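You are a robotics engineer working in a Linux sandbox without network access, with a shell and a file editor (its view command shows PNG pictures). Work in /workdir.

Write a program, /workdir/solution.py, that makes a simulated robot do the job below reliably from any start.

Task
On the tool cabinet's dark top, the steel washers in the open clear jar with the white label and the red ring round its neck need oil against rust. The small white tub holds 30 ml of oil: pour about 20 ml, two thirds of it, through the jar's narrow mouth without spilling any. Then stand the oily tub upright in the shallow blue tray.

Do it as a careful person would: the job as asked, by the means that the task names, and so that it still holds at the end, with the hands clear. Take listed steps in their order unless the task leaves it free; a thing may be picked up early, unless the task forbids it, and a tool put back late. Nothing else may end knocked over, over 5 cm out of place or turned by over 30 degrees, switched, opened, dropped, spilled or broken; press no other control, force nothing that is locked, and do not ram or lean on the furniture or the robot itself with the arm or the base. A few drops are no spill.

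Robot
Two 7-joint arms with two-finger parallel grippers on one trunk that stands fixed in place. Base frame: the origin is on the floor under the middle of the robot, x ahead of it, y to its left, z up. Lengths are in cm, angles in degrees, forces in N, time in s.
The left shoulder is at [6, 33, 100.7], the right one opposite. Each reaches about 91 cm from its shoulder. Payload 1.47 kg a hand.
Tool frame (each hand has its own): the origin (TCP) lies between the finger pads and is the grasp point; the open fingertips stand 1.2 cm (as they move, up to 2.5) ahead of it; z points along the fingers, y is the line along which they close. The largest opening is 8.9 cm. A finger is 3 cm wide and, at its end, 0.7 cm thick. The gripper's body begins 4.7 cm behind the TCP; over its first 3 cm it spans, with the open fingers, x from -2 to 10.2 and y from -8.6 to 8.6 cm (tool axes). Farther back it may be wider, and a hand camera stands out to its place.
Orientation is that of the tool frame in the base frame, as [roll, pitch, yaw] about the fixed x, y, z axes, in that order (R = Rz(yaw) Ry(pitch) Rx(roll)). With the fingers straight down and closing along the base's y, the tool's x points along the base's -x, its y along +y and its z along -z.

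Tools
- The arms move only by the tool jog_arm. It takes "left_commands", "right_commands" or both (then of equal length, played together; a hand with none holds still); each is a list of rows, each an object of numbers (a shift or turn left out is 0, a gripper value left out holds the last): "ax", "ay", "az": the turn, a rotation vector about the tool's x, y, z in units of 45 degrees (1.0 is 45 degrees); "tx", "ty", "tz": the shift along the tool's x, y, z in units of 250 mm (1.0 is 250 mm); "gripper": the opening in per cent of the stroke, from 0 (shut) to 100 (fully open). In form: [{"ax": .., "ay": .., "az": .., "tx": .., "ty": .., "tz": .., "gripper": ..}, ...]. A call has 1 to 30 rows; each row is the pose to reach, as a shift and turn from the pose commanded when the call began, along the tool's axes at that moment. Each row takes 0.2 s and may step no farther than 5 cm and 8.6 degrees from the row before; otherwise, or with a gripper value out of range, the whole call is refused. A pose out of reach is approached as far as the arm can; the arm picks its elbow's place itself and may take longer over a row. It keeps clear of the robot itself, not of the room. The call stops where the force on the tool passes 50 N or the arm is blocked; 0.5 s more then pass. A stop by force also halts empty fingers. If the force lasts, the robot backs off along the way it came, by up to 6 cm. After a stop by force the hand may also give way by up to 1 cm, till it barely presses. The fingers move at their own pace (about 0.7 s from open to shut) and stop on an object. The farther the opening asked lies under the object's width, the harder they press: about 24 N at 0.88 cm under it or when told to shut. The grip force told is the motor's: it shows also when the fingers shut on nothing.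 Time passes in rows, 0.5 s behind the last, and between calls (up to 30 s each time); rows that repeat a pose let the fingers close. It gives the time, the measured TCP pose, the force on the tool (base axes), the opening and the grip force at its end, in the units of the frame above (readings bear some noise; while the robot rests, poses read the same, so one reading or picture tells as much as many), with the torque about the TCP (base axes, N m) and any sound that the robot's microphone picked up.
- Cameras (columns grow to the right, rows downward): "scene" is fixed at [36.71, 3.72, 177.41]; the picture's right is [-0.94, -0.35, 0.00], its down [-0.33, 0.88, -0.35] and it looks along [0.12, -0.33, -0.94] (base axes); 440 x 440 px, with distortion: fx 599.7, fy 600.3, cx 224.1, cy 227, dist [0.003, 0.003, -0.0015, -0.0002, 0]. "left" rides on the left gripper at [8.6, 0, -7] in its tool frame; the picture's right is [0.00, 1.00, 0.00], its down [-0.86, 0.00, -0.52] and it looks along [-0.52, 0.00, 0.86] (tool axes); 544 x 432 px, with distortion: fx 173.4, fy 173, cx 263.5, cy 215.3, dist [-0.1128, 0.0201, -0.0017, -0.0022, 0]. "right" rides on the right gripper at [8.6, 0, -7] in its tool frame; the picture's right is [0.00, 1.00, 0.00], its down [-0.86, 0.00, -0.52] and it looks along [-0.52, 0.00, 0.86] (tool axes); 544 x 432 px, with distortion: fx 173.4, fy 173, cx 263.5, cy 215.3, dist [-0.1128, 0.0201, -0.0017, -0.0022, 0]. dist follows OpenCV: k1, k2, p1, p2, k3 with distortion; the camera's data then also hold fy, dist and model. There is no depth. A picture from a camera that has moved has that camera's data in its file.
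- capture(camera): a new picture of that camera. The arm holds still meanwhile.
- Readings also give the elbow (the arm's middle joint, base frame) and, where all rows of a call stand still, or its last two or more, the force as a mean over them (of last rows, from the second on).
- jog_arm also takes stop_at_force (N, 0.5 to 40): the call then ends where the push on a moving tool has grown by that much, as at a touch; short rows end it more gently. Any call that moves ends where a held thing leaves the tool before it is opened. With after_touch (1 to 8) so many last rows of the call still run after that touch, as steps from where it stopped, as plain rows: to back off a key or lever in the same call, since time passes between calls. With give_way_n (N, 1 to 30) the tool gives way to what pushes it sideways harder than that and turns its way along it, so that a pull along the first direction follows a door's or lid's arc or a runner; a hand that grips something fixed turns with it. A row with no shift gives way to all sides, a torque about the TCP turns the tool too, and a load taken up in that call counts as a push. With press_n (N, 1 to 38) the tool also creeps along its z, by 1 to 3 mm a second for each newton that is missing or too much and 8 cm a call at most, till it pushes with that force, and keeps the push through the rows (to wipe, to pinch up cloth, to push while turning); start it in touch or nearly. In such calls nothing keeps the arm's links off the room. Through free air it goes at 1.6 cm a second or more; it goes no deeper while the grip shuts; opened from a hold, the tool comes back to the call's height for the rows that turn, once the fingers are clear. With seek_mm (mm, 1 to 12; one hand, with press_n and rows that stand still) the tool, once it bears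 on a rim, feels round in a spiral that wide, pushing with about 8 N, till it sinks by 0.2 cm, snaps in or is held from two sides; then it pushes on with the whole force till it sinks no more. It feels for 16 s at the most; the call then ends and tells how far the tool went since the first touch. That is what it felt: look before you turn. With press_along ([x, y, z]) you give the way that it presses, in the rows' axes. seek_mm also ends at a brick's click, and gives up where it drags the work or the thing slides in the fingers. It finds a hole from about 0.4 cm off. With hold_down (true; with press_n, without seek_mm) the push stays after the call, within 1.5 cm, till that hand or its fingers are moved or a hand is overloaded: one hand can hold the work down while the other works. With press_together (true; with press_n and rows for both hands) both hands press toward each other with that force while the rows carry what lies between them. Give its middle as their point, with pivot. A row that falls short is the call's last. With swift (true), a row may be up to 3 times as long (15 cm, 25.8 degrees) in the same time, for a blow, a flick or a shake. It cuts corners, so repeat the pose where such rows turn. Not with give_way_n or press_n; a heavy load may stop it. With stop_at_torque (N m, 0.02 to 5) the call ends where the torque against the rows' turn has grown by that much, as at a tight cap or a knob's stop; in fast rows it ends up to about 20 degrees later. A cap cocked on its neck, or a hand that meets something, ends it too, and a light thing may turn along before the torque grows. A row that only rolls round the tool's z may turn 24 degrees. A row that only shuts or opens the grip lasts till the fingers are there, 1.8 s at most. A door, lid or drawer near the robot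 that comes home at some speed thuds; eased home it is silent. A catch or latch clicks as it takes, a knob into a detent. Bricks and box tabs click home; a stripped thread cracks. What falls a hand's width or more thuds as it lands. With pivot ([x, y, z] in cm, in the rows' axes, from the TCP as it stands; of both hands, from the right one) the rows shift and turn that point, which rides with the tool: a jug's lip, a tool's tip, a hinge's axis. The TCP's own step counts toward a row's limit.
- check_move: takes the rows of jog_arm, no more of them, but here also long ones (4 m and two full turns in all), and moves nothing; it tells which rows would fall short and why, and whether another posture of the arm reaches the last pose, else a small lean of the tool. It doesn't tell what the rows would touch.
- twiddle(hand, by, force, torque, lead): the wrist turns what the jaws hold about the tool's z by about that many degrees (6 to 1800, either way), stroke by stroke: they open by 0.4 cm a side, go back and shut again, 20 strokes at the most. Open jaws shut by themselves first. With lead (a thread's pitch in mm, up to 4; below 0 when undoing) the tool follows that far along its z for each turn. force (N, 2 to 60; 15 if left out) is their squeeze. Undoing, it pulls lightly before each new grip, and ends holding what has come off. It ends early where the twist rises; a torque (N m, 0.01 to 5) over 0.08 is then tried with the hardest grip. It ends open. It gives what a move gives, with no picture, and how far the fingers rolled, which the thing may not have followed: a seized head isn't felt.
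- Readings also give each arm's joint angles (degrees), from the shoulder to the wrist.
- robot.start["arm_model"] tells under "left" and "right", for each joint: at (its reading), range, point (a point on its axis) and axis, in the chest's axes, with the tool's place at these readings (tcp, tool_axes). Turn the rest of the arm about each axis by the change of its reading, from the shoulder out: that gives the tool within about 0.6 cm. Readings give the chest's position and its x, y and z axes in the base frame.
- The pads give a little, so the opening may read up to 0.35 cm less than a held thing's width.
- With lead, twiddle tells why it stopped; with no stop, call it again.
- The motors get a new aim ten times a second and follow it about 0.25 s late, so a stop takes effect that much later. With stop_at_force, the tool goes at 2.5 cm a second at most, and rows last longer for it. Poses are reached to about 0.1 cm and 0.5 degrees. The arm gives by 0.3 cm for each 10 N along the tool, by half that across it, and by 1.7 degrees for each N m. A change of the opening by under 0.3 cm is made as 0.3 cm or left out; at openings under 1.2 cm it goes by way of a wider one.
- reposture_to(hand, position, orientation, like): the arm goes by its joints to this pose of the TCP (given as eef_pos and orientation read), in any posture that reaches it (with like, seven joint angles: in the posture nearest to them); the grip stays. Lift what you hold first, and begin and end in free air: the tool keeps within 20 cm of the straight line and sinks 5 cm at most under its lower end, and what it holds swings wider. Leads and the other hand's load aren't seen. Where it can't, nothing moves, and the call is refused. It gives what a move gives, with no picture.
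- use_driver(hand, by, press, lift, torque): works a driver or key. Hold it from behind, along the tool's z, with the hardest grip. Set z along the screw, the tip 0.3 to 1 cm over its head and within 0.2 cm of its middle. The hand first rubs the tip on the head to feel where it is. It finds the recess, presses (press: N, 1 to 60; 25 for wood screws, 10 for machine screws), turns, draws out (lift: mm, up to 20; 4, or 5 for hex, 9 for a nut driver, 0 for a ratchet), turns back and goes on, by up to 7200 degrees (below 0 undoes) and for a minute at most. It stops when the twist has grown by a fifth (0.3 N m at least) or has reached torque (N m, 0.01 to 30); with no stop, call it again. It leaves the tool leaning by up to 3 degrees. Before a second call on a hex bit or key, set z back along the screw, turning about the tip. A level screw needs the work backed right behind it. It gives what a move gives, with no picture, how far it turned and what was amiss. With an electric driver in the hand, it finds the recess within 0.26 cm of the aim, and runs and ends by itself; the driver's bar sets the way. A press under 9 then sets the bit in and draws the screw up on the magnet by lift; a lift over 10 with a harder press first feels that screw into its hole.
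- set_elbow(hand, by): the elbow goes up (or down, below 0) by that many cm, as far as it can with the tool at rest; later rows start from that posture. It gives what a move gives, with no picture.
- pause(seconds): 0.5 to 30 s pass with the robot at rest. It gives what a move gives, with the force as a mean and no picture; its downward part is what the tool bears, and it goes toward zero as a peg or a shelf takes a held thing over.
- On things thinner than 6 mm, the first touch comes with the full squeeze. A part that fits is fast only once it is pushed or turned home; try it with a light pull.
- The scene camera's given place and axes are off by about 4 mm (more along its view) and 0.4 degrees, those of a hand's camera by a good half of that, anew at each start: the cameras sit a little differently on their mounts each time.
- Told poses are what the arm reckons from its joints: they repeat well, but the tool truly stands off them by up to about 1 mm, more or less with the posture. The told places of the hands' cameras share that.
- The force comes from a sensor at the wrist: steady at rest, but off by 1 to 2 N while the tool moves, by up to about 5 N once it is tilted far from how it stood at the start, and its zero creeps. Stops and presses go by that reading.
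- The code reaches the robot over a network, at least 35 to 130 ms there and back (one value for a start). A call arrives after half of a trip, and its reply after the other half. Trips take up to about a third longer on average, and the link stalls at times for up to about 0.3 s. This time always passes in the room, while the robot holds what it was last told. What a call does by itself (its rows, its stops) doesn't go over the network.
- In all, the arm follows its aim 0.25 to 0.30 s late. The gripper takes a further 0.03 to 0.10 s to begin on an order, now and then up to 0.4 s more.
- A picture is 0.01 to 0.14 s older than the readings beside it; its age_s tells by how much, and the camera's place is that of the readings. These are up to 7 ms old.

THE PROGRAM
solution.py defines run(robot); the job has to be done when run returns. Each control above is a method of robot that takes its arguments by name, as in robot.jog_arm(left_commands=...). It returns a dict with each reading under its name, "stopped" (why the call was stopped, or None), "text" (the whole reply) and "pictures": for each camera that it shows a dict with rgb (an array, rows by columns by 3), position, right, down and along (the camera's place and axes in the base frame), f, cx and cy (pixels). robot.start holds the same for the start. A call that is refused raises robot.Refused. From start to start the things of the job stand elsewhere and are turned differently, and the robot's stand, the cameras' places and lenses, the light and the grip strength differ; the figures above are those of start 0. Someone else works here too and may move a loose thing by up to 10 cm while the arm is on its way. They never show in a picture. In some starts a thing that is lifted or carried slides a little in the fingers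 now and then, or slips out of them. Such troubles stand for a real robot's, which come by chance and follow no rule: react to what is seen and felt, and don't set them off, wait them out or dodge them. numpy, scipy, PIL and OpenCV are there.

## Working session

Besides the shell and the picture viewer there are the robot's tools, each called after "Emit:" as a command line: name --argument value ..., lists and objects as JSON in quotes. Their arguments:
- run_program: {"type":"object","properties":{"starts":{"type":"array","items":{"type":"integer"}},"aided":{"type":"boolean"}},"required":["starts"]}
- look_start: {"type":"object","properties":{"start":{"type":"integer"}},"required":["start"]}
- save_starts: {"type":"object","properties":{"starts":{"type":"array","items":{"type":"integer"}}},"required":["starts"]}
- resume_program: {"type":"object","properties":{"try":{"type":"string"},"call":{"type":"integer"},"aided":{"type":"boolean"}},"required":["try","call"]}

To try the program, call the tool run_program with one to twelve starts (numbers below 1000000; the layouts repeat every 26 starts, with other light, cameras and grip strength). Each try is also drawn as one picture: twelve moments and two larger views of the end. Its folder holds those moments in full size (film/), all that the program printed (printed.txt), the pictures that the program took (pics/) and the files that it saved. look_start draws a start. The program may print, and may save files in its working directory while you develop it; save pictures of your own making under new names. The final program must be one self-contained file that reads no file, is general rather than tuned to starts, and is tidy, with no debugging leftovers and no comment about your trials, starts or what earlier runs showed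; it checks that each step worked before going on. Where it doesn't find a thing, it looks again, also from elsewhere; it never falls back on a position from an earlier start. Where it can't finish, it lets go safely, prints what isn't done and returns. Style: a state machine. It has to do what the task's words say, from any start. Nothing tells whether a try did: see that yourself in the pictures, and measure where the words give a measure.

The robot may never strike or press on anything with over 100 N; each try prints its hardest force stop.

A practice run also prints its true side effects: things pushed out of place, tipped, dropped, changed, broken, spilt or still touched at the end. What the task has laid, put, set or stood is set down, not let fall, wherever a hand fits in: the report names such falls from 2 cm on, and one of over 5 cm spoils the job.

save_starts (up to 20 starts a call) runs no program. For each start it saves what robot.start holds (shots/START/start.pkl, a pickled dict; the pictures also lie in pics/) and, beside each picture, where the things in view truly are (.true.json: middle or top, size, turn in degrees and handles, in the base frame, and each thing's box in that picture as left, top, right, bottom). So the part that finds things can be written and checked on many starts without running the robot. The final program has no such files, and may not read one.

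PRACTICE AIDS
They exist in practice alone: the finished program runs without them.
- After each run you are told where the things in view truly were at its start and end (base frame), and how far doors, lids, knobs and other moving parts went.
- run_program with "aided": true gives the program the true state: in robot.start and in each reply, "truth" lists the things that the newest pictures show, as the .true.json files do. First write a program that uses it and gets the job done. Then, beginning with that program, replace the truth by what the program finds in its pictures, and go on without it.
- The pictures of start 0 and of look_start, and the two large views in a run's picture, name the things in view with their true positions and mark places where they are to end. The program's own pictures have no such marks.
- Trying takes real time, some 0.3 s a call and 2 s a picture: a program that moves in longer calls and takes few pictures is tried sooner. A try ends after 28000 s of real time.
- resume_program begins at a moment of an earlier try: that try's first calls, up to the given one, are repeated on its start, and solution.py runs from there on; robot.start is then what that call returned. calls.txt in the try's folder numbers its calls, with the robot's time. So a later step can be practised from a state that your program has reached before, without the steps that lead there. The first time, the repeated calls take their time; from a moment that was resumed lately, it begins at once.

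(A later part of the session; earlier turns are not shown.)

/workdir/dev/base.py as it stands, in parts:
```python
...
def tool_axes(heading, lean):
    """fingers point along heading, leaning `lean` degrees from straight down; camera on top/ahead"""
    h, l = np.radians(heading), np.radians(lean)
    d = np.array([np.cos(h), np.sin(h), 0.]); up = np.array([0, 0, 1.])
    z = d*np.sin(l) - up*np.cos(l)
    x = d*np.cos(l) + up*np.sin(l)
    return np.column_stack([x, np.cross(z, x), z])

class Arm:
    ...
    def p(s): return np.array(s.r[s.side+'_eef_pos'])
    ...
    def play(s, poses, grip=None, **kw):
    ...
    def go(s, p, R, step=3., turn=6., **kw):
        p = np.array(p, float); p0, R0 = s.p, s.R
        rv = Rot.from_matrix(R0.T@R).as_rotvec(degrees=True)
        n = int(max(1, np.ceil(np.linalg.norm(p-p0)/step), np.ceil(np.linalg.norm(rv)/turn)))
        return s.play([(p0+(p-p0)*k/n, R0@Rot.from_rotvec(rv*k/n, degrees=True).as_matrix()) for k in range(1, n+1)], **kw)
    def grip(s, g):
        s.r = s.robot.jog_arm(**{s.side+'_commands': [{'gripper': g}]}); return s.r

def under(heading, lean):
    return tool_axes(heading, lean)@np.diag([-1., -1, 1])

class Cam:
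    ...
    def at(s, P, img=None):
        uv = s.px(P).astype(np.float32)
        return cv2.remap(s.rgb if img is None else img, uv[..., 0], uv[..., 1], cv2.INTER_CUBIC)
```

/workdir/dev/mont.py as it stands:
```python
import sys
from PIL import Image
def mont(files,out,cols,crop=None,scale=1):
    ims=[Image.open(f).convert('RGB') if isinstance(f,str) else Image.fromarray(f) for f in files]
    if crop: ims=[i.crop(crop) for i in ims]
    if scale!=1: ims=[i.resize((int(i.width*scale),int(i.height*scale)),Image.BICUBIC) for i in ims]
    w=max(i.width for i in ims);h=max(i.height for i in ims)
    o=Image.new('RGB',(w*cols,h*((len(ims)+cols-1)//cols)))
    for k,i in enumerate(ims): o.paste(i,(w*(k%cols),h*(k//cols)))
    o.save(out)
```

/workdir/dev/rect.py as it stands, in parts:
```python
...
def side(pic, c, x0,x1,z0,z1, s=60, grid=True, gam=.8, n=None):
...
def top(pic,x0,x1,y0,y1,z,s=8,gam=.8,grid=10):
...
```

View /workdir/pics/a.png

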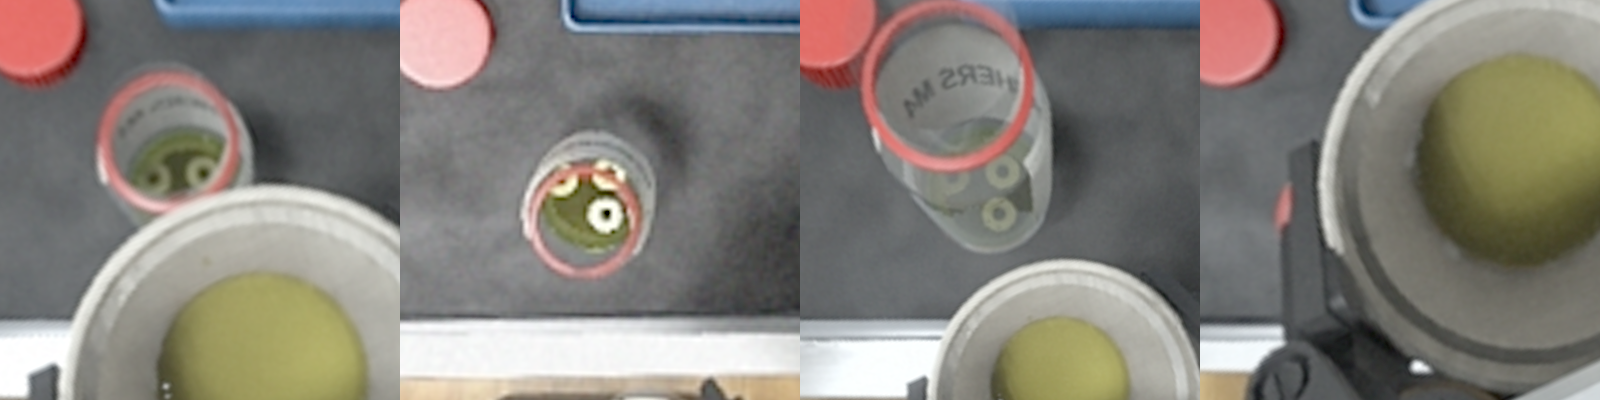

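```bash
cd /workdir; cat > dev/exp4.py <<'E'

def run(robot):
    a = Arm(robot, 'right')
    jar = np.array([64., -11.])
    jar = np.array([59., -14.])
    h = 25
    R = tool_axes(h, 45)
    d = np.array([np.cos(np.radians(h)), np.sin(np.radians(h)), 0]); up = np.array([0,0,1.])
    lip_tool = R.T@(d*3.4+up*1.5)
    log = []
    def shot(tag, c='right'):
        r = robot.capture(camera=c); r['tag'] = tag; r['cam'] = c; r['ra'] = a.r; log.append(r)
    def pose(th, dz):
        Rt = tool_axes(h, 45-th)
        lip = np.array([jar[0], jar[1], 94.3+dz])
        return lip-Rt@lip_tool, Rt
    a.go(*pose(0, 7), step=1.5); robot.pause(seconds=2); shot('0'); shot('0', 'left')
    a.go(*pose(35, 3), turn=2); robot.pause(seconds=3); shot('35')
    a.go(*pose(40, 3), turn=1)
    a.play([pose(t, 2.8) for t in np.arange(41, END+.01, 1)]); shot('end'); shot('end', 'left')
    robot.pause(seconds=4); shot('hold'); shot('hold', 'left')
    a.go(*pose(35, 3), turn=2); robot.pause(seconds=3); shot('b35')
    a.go(*pose(0, 7), turn=2); robot.pause(seconds=3); shot('b0'); shot('b0', 'left'); shot('b0', 'scene')
    pickle.dump(log, open('log.pkl', 'wb'))
E
(cat dev/base.py dev/exp4.py; echo END=60) > solution.py
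```

```text
(no output)
```

Emit:
resume_program --try "005_start19" --call 33

```text
start 19: the program ran to its end; ended at 91 s after 22 calls; force stops 0; side effects: spilled 19 ml or g; spilled 19 ml, and the words allow no drop; washer tub is still touched; something was spilt; picture: runs/015_start19/film.png
truly, at the start (base frame, cm): tub middle [59.9, -29.5, 87.2], turned -151.0 degrees; washer jar middle [58.1, -5.6, 89.6], turned 81.0 degrees; parts tray middle [71.7, -11.7, 85.9], turned -91.0 degrees
truly, at the end (base frame, cm): tub middle [56.0, -15.2, 99.1], turned -136.0 degrees; washer jar middle [58.1, -5.6, 89.6], turned 81.0 degrees; parts tray middle [71.7, -11.7, 85.9], turned -91.0 degrees; washer middle [58.3, -4.5, 85.5], turned 81.0 degrees; washer middle [57.0, -6.0, 85.5], turned 81.0 degrees; washer middle [59.0, -6.3, 85.5], turned 81.0 degrees; jar lid middle [66.0, 2.0, 85.7], turned -90.0 degrees; spray bottle trigger middle [73.9, -30.5, 107.5], turned to -0.0 degrees (shut 0.0, open 20.0); supply amps knob middle [78.8, 8.9, 91.0], turned to -45.0 degrees (shut -45.0, open 45.0); top tool cabinet drawer middle [63.8, -10.0, 75.3], slid to 0.0 (shut 0.0, open 37.5); spray bottle middle [75.1, -34.0, 98.5], turned -70.0 degrees; supply volts knob middle [78.8, 15.1, 91.0], turned to -45.0 degrees (shut -45.0, open 45.0); sponge middle [82.1, -22.0, 86.6]; supply power switch middle [79.7, 16.8, 87.5], turned to -14.0 degrees (shut -14.0, open 14.0); bench power supply middle [86.9, 12.0, 92.3], turned -90.0 degrees; bench power supply cord middle [94.8, -4.0, 89.4]
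truly, parts that move: supply amps knob turns from -45 (shut) to 45 (open) degrees: -45 at the start, -45 to -45 on the way, -45 at the end; top tool cabinet drawer slides from 0 (shut) to 375 (open) mm: 0 at the start, 0 to 0 on the way, 0 at the end; supply volts knob turns from -45 (shut) to 45 (open) degrees: -45 at the start, -45 to -45 on the way, -45 at the end; supply power switch turns from -14 (shut) to 14 (open) degrees: -14 at the start, -14 to -14 on the way, -14 at the end; spray bottle trigger turns from 0 (shut) to 20 (open) degrees: -0 at the start, -0 to -0 on the way, -0 at the end; second tool cabinet drawer slides from 0 (shut) to 375 (open) mm: 0 at the start, 0 to 0 on the way, 0 at the end
```

```bash
cd /workdir; python3 -c "
import sys; sys.path.insert(0,'dev')
from rect import *
L=pickle.load(open('runs/015_start19/log.pkl','rb'))
g=lambda t,c:[r['pictures'][c] for r in L if r['tag']==t and r['cam']==c][0]
mont([top(g(t,c),48,68,-24,-4,85,20,gam=.6,grid=0) for t,c in [('end','right'),('hold','right'),('b35','right'),('b0','left')]],'pics/a.png',4)
"
```

```text
(no output)
```

View /workdir/pics/a.png

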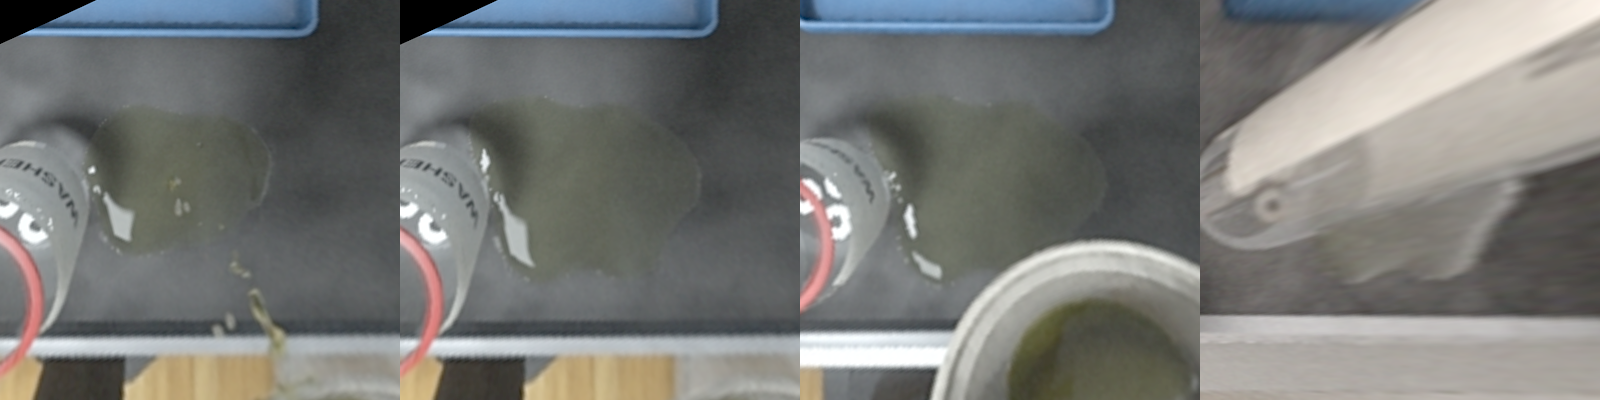

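```bash
cd /workdir; cat > dev/exp3.py <<'E'

def run(robot):
    a = Arm(robot, 'right'); b = Arm(robot, 'left')
    jar = np.array([58.1, -5.6, 0])
    log = []
    def shot(tag, c='right'):
        r = robot.capture(camera=c); r['tag'] = tag; r['cam'] = c; r['ra'] = a.r; log.append(r)
    def cam_to(arm, c, R):
        arm.go(np.array(c)-R@[8.6, 0, -7], R)
    def off(p, h, dist, z):
        return [p[0]-dist*np.cos(np.radians(h)), p[1]-dist*np.sin(np.radians(h)), z]
    a.go(a.p+[0,0,3], tool_axes(25, 10), turn=2)
    a.go([56,-25,103], tool_axes(10, 45), turn=2)
    b.go([45, 12, 115], under(-40, 20)); print(b.r['left_joint angles'])
    cam_to(b, off(jar, -40, 14, 100), under(-40, 45))
    cam_to(b, off(jar, -40, 12, 89.5), under(-40, 50)); shot('side', 'left')
    b.go(jar+[0,0,102], under(-40, 10))
    b.go(jar+[0,0,91.5], under(-40, 10)); b.grip(55)
    b.go(b.p+[0,0,3], b.R, step=1); b.go(b.p+[0,10,0], b.R, step=1.5); shot('up'); shot('up', 'scene'); shot('up', 'left')
    b.go(b.p-[0,0,3], b.R, step=1); b.grip(100)
    pickle.dump(log, open('log.pkl', 'wb'))
E
cat dev/base.py dev/exp3.py > solution.py
```

```text
(no output)
```

Emit:
resume_program --try "008_start19" --call 26

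```text
start 19: the program ran to its end; ended at 86 s after 16 calls; force stops 0; side effects: spilled 5 ml or g; spilled 5 ml, and the words allow no drop; washer jar was pushed out of place; washer tub is still touched; something was spilt; picture: runs/016_start19/film.png
truly, at the start (base frame, cm): tub middle [59.9, -29.5, 87.2], turned -151.0 degrees; washer jar middle [58.1, -5.6, 89.6], turned 81.0 degrees; parts tray middle [71.7, -11.7, 85.9], turned -91.0 degrees
truly, at the end (base frame, cm): tub middle [56.1, -24.8, 102.3], turned -147.0 degrees; washer jar middle [58.0, 4.4, 89.6], turned 87.0 degrees; parts tray middle [71.7, -11.7, 85.9], turned -91.0 degrees; jar lid middle [66.0, 2.0, 85.7], turned -90.0 degrees; spray bottle trigger middle [73.9, -30.5, 107.5], turned to -0.0 degrees (shut 0.0, open 20.0); supply amps knob middle [78.8, 8.9, 91.0], turned to -45.0 degrees (shut -45.0, open 45.0); top tool cabinet drawer middle [63.8, -10.0, 75.3], slid to 0.0 (shut 0.0, open 37.5); spray bottle middle [75.1, -34.0, 98.5], turned -70.0 degrees; supply volts knob middle [78.8, 15.1, 91.0], turned to -45.0 degrees (shut -45.0, open 45.0); supply power switch middle [79.7, 16.8, 87.5], turned to -14.0 degrees (shut -14.0, open 14.0); bench power supply middle [86.9, 12.0, 92.3], turned -90.0 degrees; sponge middle [82.1, -22.0, 86.6]; nail brush middle [57.0, 38.0, 75.7], turned 0.0 degrees; bench power supply cord middle [94.8, -4.0, 89.4]; alcohol pot lid middle [69.7, 44.0, 83.4], turned to -0.0 degrees (shut 0.0, open 120.0); alcohol pot dish middle [70.0, 44.0, 82.7], slid to -0.0 (shut 0.0, open 0.4)
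truly, parts that move: top tool cabinet drawer slides from 0 (shut) to 375 (open) mm: 0 at the start, 0 to 0 on the way, 0 at the end; supply amps knob turns from -45 (shut) to 45 (open) degrees: -45 at the start, -45 to -45 on the way, -45 at the end; supply volts knob turns from -45 (shut) to 45 (open) degrees: -45 at the start, -45 to -45 on the way, -45 at the end; second tool cabinet drawer slides from 0 (shut) to 375 (open) mm: 0 at the start, 0 to 0 on the way, 0 at the end; supply power switch turns from -14 (shut) to 14 (open) degrees: -14 at the start, -14 to -14 on the way, -14 at the end; third tool cabinet drawer slides from 0 (shut) to 375 (open) mm: 0 at the start, 0 to 0 on the way, 0 at the end; spray bottle trigger turns from 0 (shut) to 20 (open) degrees: -0 at the start, -0 to -0 on the way, -0 at the end; alcohol pot lid turns from 0 (shut) to 120 (open) degrees: -0 at the start, -0 to -0 on the way, -0 at the end
[154.9, -87.3, -31.4, 106.9, -83.2, 130.4, -138.7]
```

```bash
cd /workdir; python3 -c "
import sys; sys.path.insert(0,'dev')
from rect import *
L=pickle.load(open('runs/016_start19/log.pkl','rb'))
g=lambda t,c:[r['pictures'][c] for r in L if r['tag']==t and r['cam']==c][0]
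mont([side(g('side','left'),[58.1,-5.6],-4,4,83,91,50)]+[top(g(t,c),48,68,-16,4,85,20,gam=.6,grid=0) for t,c in [('up','right'),('up','scene'),('up','left')]],'pics/a.png',4)
"
```

```text
(no output)
```

View /workdir/pics/a.png

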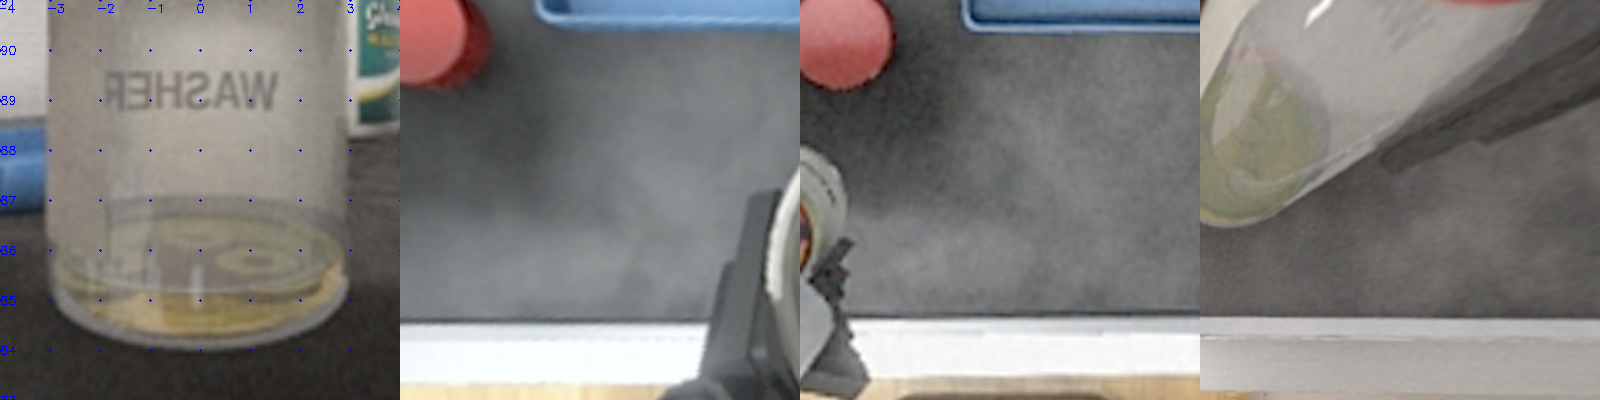

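```bash
cd /workdir; python3 -c "
import sys; sys.path.insert(0,'dev')
from rect import *
P=lambda s,c:pickle.load(open(f'shots/{s}/start.pkl','rb'))['pictures'][c]
L=pickle.load(open('runs/003_start19/log.pkl','rb'))
mont([top(P(19,'scene'),40,105,-60,35,85.5,6),top(P(19,'right'),-20,110,-90,40,0,3),top(L[2]['pictures']['right'],40,105,-60,35,85.5,6)],'pics/a.png',3)
from PIL import Image
mont([f'runs/005_start19/pics/'+f for f in sorted(__import__('os').listdir('runs/005_start19/pics')) if f.endswith('scene.png')][1:],'pics/b.png',2)
"
```

```text
(no output)
```

View /workdir/pics/a.png

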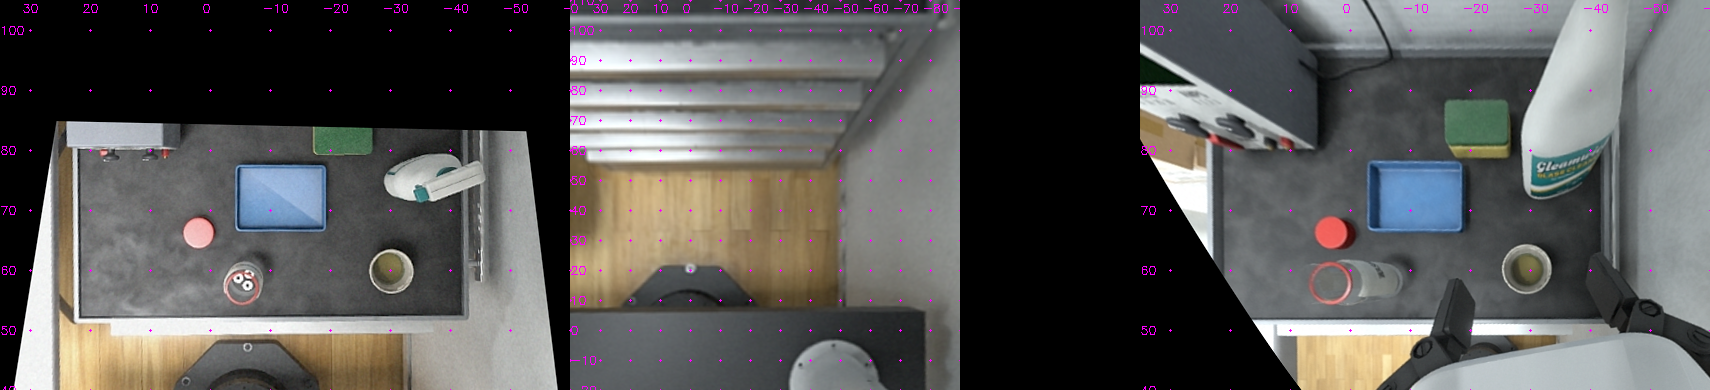

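View /workdir/pics/b.png

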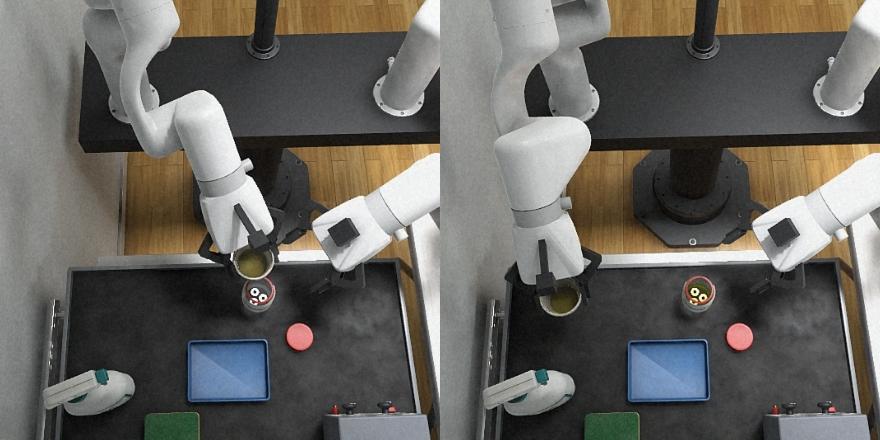

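```bash
cd /workdir; cat > dev/kin.py <<'E'
import sys; sys.path.insert(0,'/workdir/dev')
from base import *
class Kin:
    def __init__(s, start, side='right'):
        m = start['arm_model'][side]; c = np.array(start['chest position'])
        s.at = np.array(m['at']); s.lim = np.array(m['range']); s.pt = np.array(m['point'])+c
        s.ax = np.array(m['axis']); s.ax /= np.linalg.norm(s.ax, axis=1, keepdims=True)
        s.tcp = np.array(m['tcp'])+c; u,_,v = np.linalg.svd(np.array(m['tool_axes']).T); s.R0 = u@v
    def fk(s, q):
        R = np.eye(3); t = np.zeros(3); P = []; A = []; Rs=[]
        for k in range(7):
            P.append(R@s.pt[k]+t); A.append(R@s.ax[k])
            Q = cv2.Rodrigues(s.ax[k]*np.radians(q[k]-s.at[k]))[0]
            t = t+R@(s.pt[k]-Q@s.pt[k]); R = R@Q; Rs.append((R,t))
        return R@s.tcp+t, R@s.R0, np.array(P), np.array(A)
    def step(s, q, p, R, W=np.ones(7), it=8, lam=1e-3):
        for _ in range(it):
            p1, R1, P, A = s.fk(q)
            e = np.r_[(p-p1)/100, .2*cv2.Rodrigues(R@R1.T)[0].ravel()]
            if np.linalg.norm(e) < 1e-4: break
            J = np.vstack([np.cross(A, p1-P).T/100, .2*A.T])
            q = q+np.degrees(W*(J.T@np.linalg.solve((J*W)@J.T+lam**2*np.eye(6), e)))
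        return q
    def line(s, q, p, R, n=40, **k):
        p0, R0 = s.fk(q)[:2]; rv = cv2.Rodrigues(R0.T@R)[0].ravel()
        for i in range(1, n+1): q = s.step(q, p0+(p-p0)*i/n, R0@cv2.Rodrigues(rv*i/n)[0], **k)
        return q
E
python3 -c "
import sys; sys.path.insert(0,'dev')
from kin import *
np.set_printoptions(precision=1,suppress=True,linewidth=150)
st=pickle.load(open('shots/19/start.pkl','rb')); K=Kin(st)
print(st['right_joint angles'])
q=np.array(st['right_joint angles']); 
q1=np.array([5.5, -19.7, 2.0, 106.5, 0.5, 93.3, -82.5]);q2=np.array([-10.8, -33.1, 12.6, 127.7, 11.4, 65.2, -12.4])
print(K.line(q,*K.fk(q1)[:2]),q1); print(K.line(q1,*K.fk(q2)[:2]),q2)
for run in ['005','004']:
  L=pickle.load(open(f'runs/{run}_start19/log.pkl','rb')); prev=None
  for r in L:
    if r['cam']!='right' or r['tag'][:2] in ('44','46','48','50','51','52','54','56','57','p0','p1','p2') or r['tag'][-1]=='+': continue
    q=np.array(r['ra']['right_joint angles']); p,R,P,A=K.fk(q)
    if prev is not None: print(r['tag'],K.line(prev,p,R)-q,q,p-r['ra']['right_eef_pos'])
    prev=q
"
```

```text
[25.2, -27.3, -1.9, 97.2, -0.8, 110.2, -156.7]
[  4.4 -19.7   2.8 106.5   0.8  93.3 -82.8] [  5.5 -19.7   2.  106.5   0.5  93.3 -82.5]
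[ -9.8 -33.   11.9 127.7  10.8  65.1 -11.9] [-10.8 -33.1  12.6 127.7  11.4  65.2 -12.4]
grip [ 0.  0. -0.  0. -0.  0.  0.] [  35.6   11.3  -26.3  127.6  126.7    4.8 -123.6] [-0.  0. -0.]
lift [ 0.6 -0.  -0.6  0.  -0.5 -0.   0.4] [ 15.8  -7.9  -9.1 140.4  27.2   3.  -30.4] [0.  0.  0.1]
show [ 2.6 -0.4 -2.5  0.2 -1.5 -0.6  1.1] [ 32.7 -17.2 -20.1 142.4  45.7  20.1 -68.8] [ 0.  -0.1  0.1]
over [ 0.8  0.  -0.9  0.  -0.7 -0.   0.6] [  1.2  -6.3  27.1 140.2   1.6   0.6   2.6] [-0.  0. -0.]
15 [-0. -0.  0.  0.  0.  0. -0.] [  1.   -4.8  27.1 128.7   0.3  25.4   3.4] [ 0. -0.  0.]
30 [-0.2  0.   0.2  0.  -0.   0.   0. ] [  1.4   3.9  27.4 113.3  -3.6  48.5   5.9] [ 0. -0.  0.]
38 [-0.1  0.   0.1 -0.  -0.   0.   0. ] [  2.6   9.9  27.3 105.5  -6.   58.5   7.2] [ 0. -0.  0.]
42 [-0.  0.  0. -0. -0.  0.  0.] [  3.6  14.   27.2 100.1  -7.2  64.9   7.6] [ 0. -0. -0.]
58 [-0.2  0.   0.3  0.  -0.1  0.   0.1] [  9.6  29.8  25.7  74.3 -10.6  91.3   9.7] [ 0. -0. -0.]
back45 [-0.   0.   0.1  0.  -0.   0.   0. ] [ 4.6 16.3 26.8 95.4 -7.4 70.3  8.3] [-0.  0. -0.]
back30 [-0.2  0.   0.2  0.  -0.   0.   0. ] [  1.9   3.7  26.8 113.4  -3.5  48.5   5.5] [ 0.  -0.1  0.1]
back0 [-0.5 -0.   0.6  0.   0.6  0.  -0.5] [  2.   -6.5  26.2 140.5   0.3   0.3   3.5] [-0. -0.  0.]
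end [-0.9  0.   0.9 -0.1  0.6  0.1 -0.5] [ 19.7  -6.8 -12.4 140.6  29.7   1.4 -32.4] [-0.  0.  0.]
lift [ 0.7 -0.  -0.8  0.1 -0.6 -0.1  0.5] [ 18.5  -7.9 -11.5 140.5  29.5   2.5 -32.8] [-0.   0.1  0. ]
over [-0.7 -0.   0.8  0.   0.6 -0.  -0.5] [  2.8  -6.2  25.2 139.8  -1.7   1.2   5.8] [-0.   0.1  0. ]
15 [-0.1 -0.   0.1  0.   0.   0.  -0. ] [  4.2  -4.6  23.9 128.7   0.2  25.3   3.4] [-0.   0.   0.1]
30 [-0.1  0.   0.1  0.  -0.   0.   0. ] [  4.5   3.5  24.3 113.5  -3.3  48.4   5.5] [0.  0.  0.1]
40 [-0.1  0.   0.1  0.  -0.   0.   0. ] [  5.8  11.3  24.2 101.9  -5.6  62.9   6.8] [ 0.  -0.1 -0. ]
45 [ 0. -0. -0.  0.  0. -0. -0.] [ 7.1 16.3 24.1 95.  -7.  70.6  7.8] [-0.  0. -0.]
60 [-0.1  0.   0.2  0.  -0.1  0.   0.1] [12.4 32.1 22.8 70.  -9.6 95.   9.2] [-0.   0.1  0. ]
63 [-0.  0.  0. -0. -0.  0.  0.] [ 13.9  35.7  22.4  64.1 -10.3 100.1   9. ] [ 0.   0.1 -0. ]
66 [-0.   0.   0.1 -0.  -0.   0.   0. ] [ 16.1  41.2  21.6  54.7 -11.1 107.3   8.9] [ 0. -0.  0.]
69 [-0.   0.   0.1  0.  -0.   0.   0. ] [ 18.1  46.3  21.   45.7 -11.3 113.8   8.7] [0.  0.1 0.1]
72 [-0.8 -1.8  0.7  3.6  0.  -1.6  0.5] [ 23.7  59.3  18.2  21.4 -12.8 127.    6.8] [0. 0. 0.]
back45 [  23.6   77.6    1.4 -144.8  -19.3   64.1  -10.3] [14.6 15.2 15.3 95.4 -4.2 69.9  5.6] [-0.  -0.  -0.1]
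back30 [-0.1  0.   0.1  0.  -0.   0.   0. ] [ 13.3   3.3  15.2 113.7  -2.1  48.    4.6] [-0.   0.1  0.1]
back0 [-0.2 -0.   0.3  0.   0.2 -0.  -0.1] [ 10.3  -5.8  16.7 139.9  -8.1   0.8  10.6] [-0.   0.   0.1]
end [-0.6  0.   0.7 -0.   0.6  0.  -0.5] [ 29.8  -7.6 -23.6 141.5  21.5   0.6 -26.3] [0. 0. 0.]
```

```bash
cd /workdir; python3 -c "
import sys; sys.path.insert(0,'dev')
from kin import *
np.set_printoptions(precision=0,suppress=True,linewidth=170)
for s in range(0,40):
    st=pickle.load(open(f'shots/{s}/start.pkl','rb'))
    if s in (0,1,2,6,8,11,17,20,22,27,30,31): print(s,np.array(st['right_joint angles']),np.array(st['right_elbow']),np.array(st['right_eef_pos']),'L',np.array(st['left_joint angles']),np.array(st['left_eef_pos']),st['right_orientation'],st['right_finger_gap'])
st=pickle.load(open('shots/19/start.pkl','rb')); K=Kin(st)
np.set_printoptions(precision=2)
p,R,P,A=K.fk(np.array([32.7,-17.2,-20.1,142.4,45.7,20.1,-68.8])); print(P,A,sep='\n')
print(K.fk(np.zeros(7)))
"
python3 - <<'E'
import pickle,numpy as np
for s in range(40):
    st=pickle.load(open(f'/workdir/shots/{s}/start.pkl','rb'))
    print([ (round(p['f']),p['rgb'].shape[:2],int(p['rgb'].mean())) for p in st['pictures'].values()], end=';' if s%2==0 else '\n')
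    if s>8: break
E
```

```text
0 [-62. -35.  34.  90.  22. 119. 158.] [  2. -20. 127.] [ 35. -30. 125.] L [  48.   -5.    5.   92.    0.   93. -127.] [ 32.  -2. 115.] [-180.0, -0.1, -180.0] 8.87
1 [  40.  -37.  -12.  103.   -8.  114. -152.] [ -4. -43. 127.] [ 28. -27. 123.] L [  37.    1.    8.   84.   -0.   94. -134.] [ 39.  -1. 115.] [179.9, 0.1, 179.8] 8.88
2 [  33.  -28.    2.   92.    1.  116. -145.] [ -2. -38. 129.] [ 27. -18. 126.] L [  38.  -14.    5.   85.    1.  108. -136.] [ 31.   7. 124.] [180.0, 0.0, 180.0] 8.88
6 [-61. -28.  29.  89.  15. 115. 152.] [  3. -23. 129.] [ 36. -38. 125.] L [  41.  -12.    8.   99.    2.   93. -132.] [ 32.   2. 115.] [179.9, 0.1, -180.0] 8.87
8 [  17.  -34.    2.  110.    1.  104. -161.] [ -5. -36. 128.] [ 32. -23. 119.] L [  30.   24.   10.   44.   -4.  112. -143.] [ 49.   2. 121.] [180.0, 0.0, 180.0] 8.88
11 [  51.  -37.   -8.  100.   -5.  117. -138.] [ -2. -44. 127.] [ 24. -21. 125.] L [  42.   25.    4.   26.   -2.  129. -135.] [ 39.   1. 128.] [180.0, 0.0, -179.9] 8.87
17 [-56. -35.  29. 106.  16. 104. 153.] [  1. -21. 127.] [ 36. -37. 118.] L [  32.   -7.    7.   89.    1.   97. -141.] [ 39.   6. 118.] [-179.8, 0.1, -179.9] 8.88
20 [-76. -30.  35. 100.  17. 105. 139.] [  6. -22. 128.] [ 37. -45. 120.] L [  50.   -5.    3.   92.    0.   93. -126.] [ 32.  -2. 115.] [-180.0, 0.0, 180.0] 8.87
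22 [  44.  -20.  -12.   82.   -5.  118. -150.] [  3. -38. 130.] [ 33. -21. 128.] L [  35.   -8.    3.   88.    0.   99. -142.] [ 38.   7. 119.] [180.0, 0.0, 180.0] 8.89
27 [-54. -29.  30.  99.  15. 106. 157.] [  2. -23. 128.] [ 38. -36. 121.] L [  38.    2.    8.   80.   -0.   98. -135.] [ 39.  -0. 118.] [180.0, 0.3, 180.0] 8.88
30 [  18.  -33.    2.  112.    1.  101. -160.] [ -5. -36. 128.] [ 32. -23. 118.] L [  31.   22.   12.   42.   -5.  116. -140.] [ 46.   2. 123.] [180.0, 0.0, -180.0] 8.87
31 [  46.  -38.   -6.  102.   -4.  116. -140.] [ -3. -43. 127.] [ 24. -22. 124.] L [  52.   -0.    1.   73.    0.  108. -127.] [ 32.  -1. 123.] [180.0, 0.0, -180.0] 8.88
[[  6.   -33.   100.71]
 [  6.   -33.   100.71]
 [ -1.29 -37.69 128.7 ]
 [  3.65 -36.66 130.16]
 [ 34.65 -27.79 116.26]
 [ 34.65 -27.79 116.26]
 [ 45.89 -27.39 111.23]]
[[ 0.    0.    1.  ]
 [-0.54  0.84  0.  ]
 [-0.25 -0.16  0.96]
 [-0.23  0.97  0.1 ]
 [ 0.77  0.25 -0.59]
 [ 0.26  0.72  0.65]
 [ 0.52  0.46 -0.72]]
(array([ -4.1 , -33.01, 188.95]), array([[-1.,  0., -0.],
       [-0., -1.,  0.],
       [-0.,  0.,  1.]]), array([[  6.  , -33.  , 100.71],
       [  6.  , -33.  , 100.71],
       [  5.99, -33.  , 130.01],
       [ 11.25, -33.  , 130.02],
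       [  3.51, -33.  , 164.27],
       [  3.51, -33.  , 164.27],
       [ -4.1 , -33.  , 173.97]]), array([[ 0.,  0.,  1.],
       [ 0.,  1.,  0.],
       [ 0., -0.,  1.],
       [-0.,  1., -0.],
       [ 0.,  0.,  1.],
       [-0.,  1., -0.],
       [-0.,  0.,  1.]]))
[(600, (440, 440), 94), (173, (432, 544), 117), (173, (432, 544), 101)];[(462, (440, 440), 93), (173, (432, 544), 104), (173, (432, 544), 103)]
[(418, (440, 440), 104), (173, (432, 544), 119), (173, (432, 544), 107)];[(571, (440, 440), 102), (173, (432, 544), 113), (173, (432, 544), 103)]
[(476, (440, 440), 114), (173, (432, 544), 96), (173, (432, 544), 98)];[(469, (440, 440), 109), (173, (432, 544), 108), (173, (432, 544), 105)]
[(500, (440, 440), 100), (173, (432, 544), 119), (173, (432, 544), 110)];[(478, (440, 440), 81), (173, (432, 544), 105), (173, (432, 544), 113)]
[(538, (440, 440), 103), (173, (432, 544), 120), (173, (432, 544), 100)];[(600, (440, 440), 111), (173, (432, 544), 110), (173, (432, 544), 110)]
```

```bash
cd /workdir; cat > dev/exp5.py <<'E'

def run(robot):
    T = {t['name']: t for t in robot.start['truth']}
    a = Arm(robot, 'right'); b = Arm(robot, 'left')
    tub = np.array(T['tub']['centre'])
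    log = []
    def shot(tag, c='right'):
        r = robot.capture(camera=c); r['tag'] = tag; r['cam'] = c; r['ra'] = a.r; log.append(r)
    def cam_to(arm, c, R):
        arm.go(np.array(c)-R@[8.6, 0, -7], R); print(arm.p, arm.r['right_joint angles'])
    b.go([32, 32, 120], b.R)
    if SIDE:
        cam_to(a, tub+[-10, 0, 14], under(0, 35))
        cam_to(a, tub+[-10, 0, 2.3], under(0, 45)); shot('side')
        cam_to(a, tub+[-9, 0, 5], under(0, 40)); shot('side5')
        cam_to(a, tub+[-6, 0, 8], under(0, 20)); shot('side8')
    a.go([42, -22, 115], a.R)
    a.r = robot.reposture_to(hand='right', position=[45, -22, 112], orientation=list(Rot.from_matrix(tool_axes(10, 25)).as_euler('xyz', degrees=True)), like=[-10, -33, 25, 128, 11, 65, -12])
    print(a.r['text'])
    R = tool_axes(10, 45)
    g = tub+[0,0,1.3]
    a.go(g+[0,0,5]-R[:,2]*5, R); shot('hover')
    a.go(g, R, step=1.5); a.go(g, R); shot('pre')
    a.grip(65); shot('grip')
    a.go(g+[6,0,6], R, step=1.5); robot.pause(seconds=2); shot('0')
    for th in (20, 30, 38, 50, 56, 62, 68):
        a.go(g+[6,0,6], tool_axes(10, 45-th), turn=1.5); a.r = robot.pause(seconds=3); shot(f'{th}')
        if th >= 50:
            a.go(g+[6,0,6], tool_axes(10, 45-38), turn=3); a.r = robot.pause(seconds=2); shot(f'{th}b38')
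    a.go(g+[6,0,6], tool_axes(10, 45-95), turn=3); a.r = robot.pause(seconds=3); shot('95'); print(a.r['right_orientation'])
    a.go(g+[6,0,6], R, turn=4); a.r = robot.pause(seconds=1); shot('empty')
    pickle.dump(log, open('log.pkl', 'wb'))
E
(cat dev/base.py dev/exp5.py; echo SIDE=1) > solution.py
```

```text
(no output)
```

Emit:
run_program --starts '[16]' --aided true

```text
start 16: the program ran to its end; ended at 108 s after 59 calls; force stops 0; side effects: spilled 10 ml or g; spilled 10 ml, and the words allow no drop; washer tub is still touched; something was spilt; picture: runs/017_start16/film.png
truly, at the start (base frame, cm): tub middle [50.6, -21.4, 87.2], turned -81.0 degrees; washer jar middle [50.1, 9.6, 89.6], turned -35.0 degrees; parts tray middle [64.1, -16.0, 85.9], turned -90.0 degrees; washer middle [49.1, 9.1, 85.5], turned -35.0 degrees; washer middle [50.2, 10.7, 85.5], turned -35.0 degrees; washer middle [51.0, 8.9, 85.5], turned -35.0 degrees; jar lid middle [61.0, 2.0, 85.7], turned -90.0 degrees
truly, at the end (base frame, cm): tub middle [56.6, -21.4, 93.1], turned -81.0 degrees; washer jar middle [50.1, 9.6, 89.6], turned -35.0 degrees; parts tray middle [64.1, -16.0, 85.9], turned -90.0 degrees; spray bottle middle [70.1, -34.0, 98.5], turned -70.0 degrees; spray bottle trigger middle [68.9, -30.5, 107.5], turned to -0.0 degrees (shut 0.0, open 20.0); sponge middle [77.1, -22.0, 86.6]; top tool cabinet drawer middle [58.8, -10.0, 75.3], slid to 0.0 (shut 0.0, open 37.5); jar lid middle [61.0, 2.0, 85.7], turned -90.0 degrees; washer middle [51.0, 8.9, 85.5], turned -35.0 degrees; second tool cabinet drawer middle [58.8, -10.0, 64.4], slid to 0.0 (shut 0.0, open 37.5); washer middle [49.1, 9.1, 85.5], turned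 -35.0 degrees; washer middle [50.2, 10.7, 85.5], turned -35.0 degrees; supply amps knob middle [73.8, 8.9, 91.0], turned to -45.0 degrees (shut -45.0, open 45.0); bench power supply cord middle [89.8, -4.0, 89.4]; bench power supply plug middle [92.5, -7.0, 103.0], turned -90.0 degrees; supply volts knob middle [73.8, 15.1, 91.0], turned to -45.0 degrees (shut -45.0, open 45.0)
truly, parts that move: spray bottle trigger turns from 0 (shut) to 20 (open) degrees: -0 at the start, -0 to -0 on the way, -0 at the end; top tool cabinet drawer slides from 0 (shut) to 375 (open) mm: 0 at the start, 0 to 0 on the way, 0 at the end; second tool cabinet drawer slides from 0 (shut) to 375 (open) mm: 0 at the start, 0 to 0 on the way, 0 at the end; supply amps knob turns from -45 (shut) to 45 (open) degrees: -45 at the start, -45 to -45 on the way, -45 at the end; third tool cabinet drawer slides from 0 (shut) to 375 (open) mm: 0 at the start, 0 to 0 on the way, 0 at the end; supply volts knob turns from -45 (shut) to 45 (open) degrees: -45 at the start, -45 to -45 on the way, -45 at the end
STOP stopped in row 3 (right hand): the arm was blocked; the commanded pose is now the measured one
[ 29.58 -17.69 124.42] [36.6, -28.9, -1.0, 97.3, -2.7, 109.2, -145.3]
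STOP stopped in row 2 (right hand): the arm was blocked (forearm on something outside); the commanded pose is now the measured one
[ 29.92 -17.65 123.93] [29.5, -29.1, 3.1, 98.4, -0.9, 107.9, -148.3]
STOP stopped in row 4 (right hand): the arm was blocked; the commanded pose is now the measured one
[ 32.8  -18.03 120.08] [29.4, -32.1, 2.2, 108.8, -3.4, 97.0, -149.5]
STOP stopped in row 3 (right hand): the arm was blocked (forearm on something outside); the commanded pose is now the measured one
[ 34.83 -18.25 117.37] [24.9, -32.0, 3.9, 113.8, -2.7, 90.9, -152.2]
time_s: 13.8
left_eef_pos: [31.93, 31.99, 119.97]
left_orientation: [-180.0, 0.0, -180.0]
left_force: [-0.1, 0.1, -0.4]
left_ft_torque: [-0.01, -0.01, 0.0]
left_finger_gap: 8.88
left_finger_force: 0.0
left_joint angles: [46.4, -40.2, -22.2, 108.0, -15.0, 109.4, -156.0]
left_elbow: [-3.09, 45.39, 126.21]
right_eef_pos: [45.03, -22.01, 111.97]
right_orientation: [-179.9, -25.1, 9.9]
right_force: [0.3, -1.8, 0.7]
right_ft_torque: [0.23, 0.08, 0.13]
right_finger_gap: 8.88
right_finger_force: 0.1
right_joint angles: [-13.8, -36.9, 22.6, 130.6, 16.8, 59.3, -7.8]
right_elbow: [-6.89, -27.8, 127.01]
chest position: [0.01, 0.02, 100.7]
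chest axes: [[1.0, 0.0, 0.0], [0.0, 1.0, 0.0], [0.0, 0.0, 1.0]]
stops so far: 4
[179.7, 41.5, 10.1]
```

```bash
cd /workdir; python3 -c "
import sys; sys.path.insert(0,'dev')
from rect import *
L=pickle.load(open('runs/017_start16/log.pkl','rb'))
g=lambda t,c='right':[r['pictures'][c] for r in L if r['tag']==t and r['cam']==c][0]
tub=[50.6,-21.4]
print(g('side')['position'])
mont([side(g('side'),tub,-4,4,83.5,91,90),side(g('side5'),tub,-4,4,83.5,91,90)],'pics/a.png',2)
mont([(255*(g(t)['rgb']/255.)**.7).astype(np.uint8) for t in ['0','20','30','38','56','56b38','62b38','empty']],'pics/b.png',4,(190,200,340,345),2.6)
"
```

```text
[ 21.   -17.57 130.38]
```

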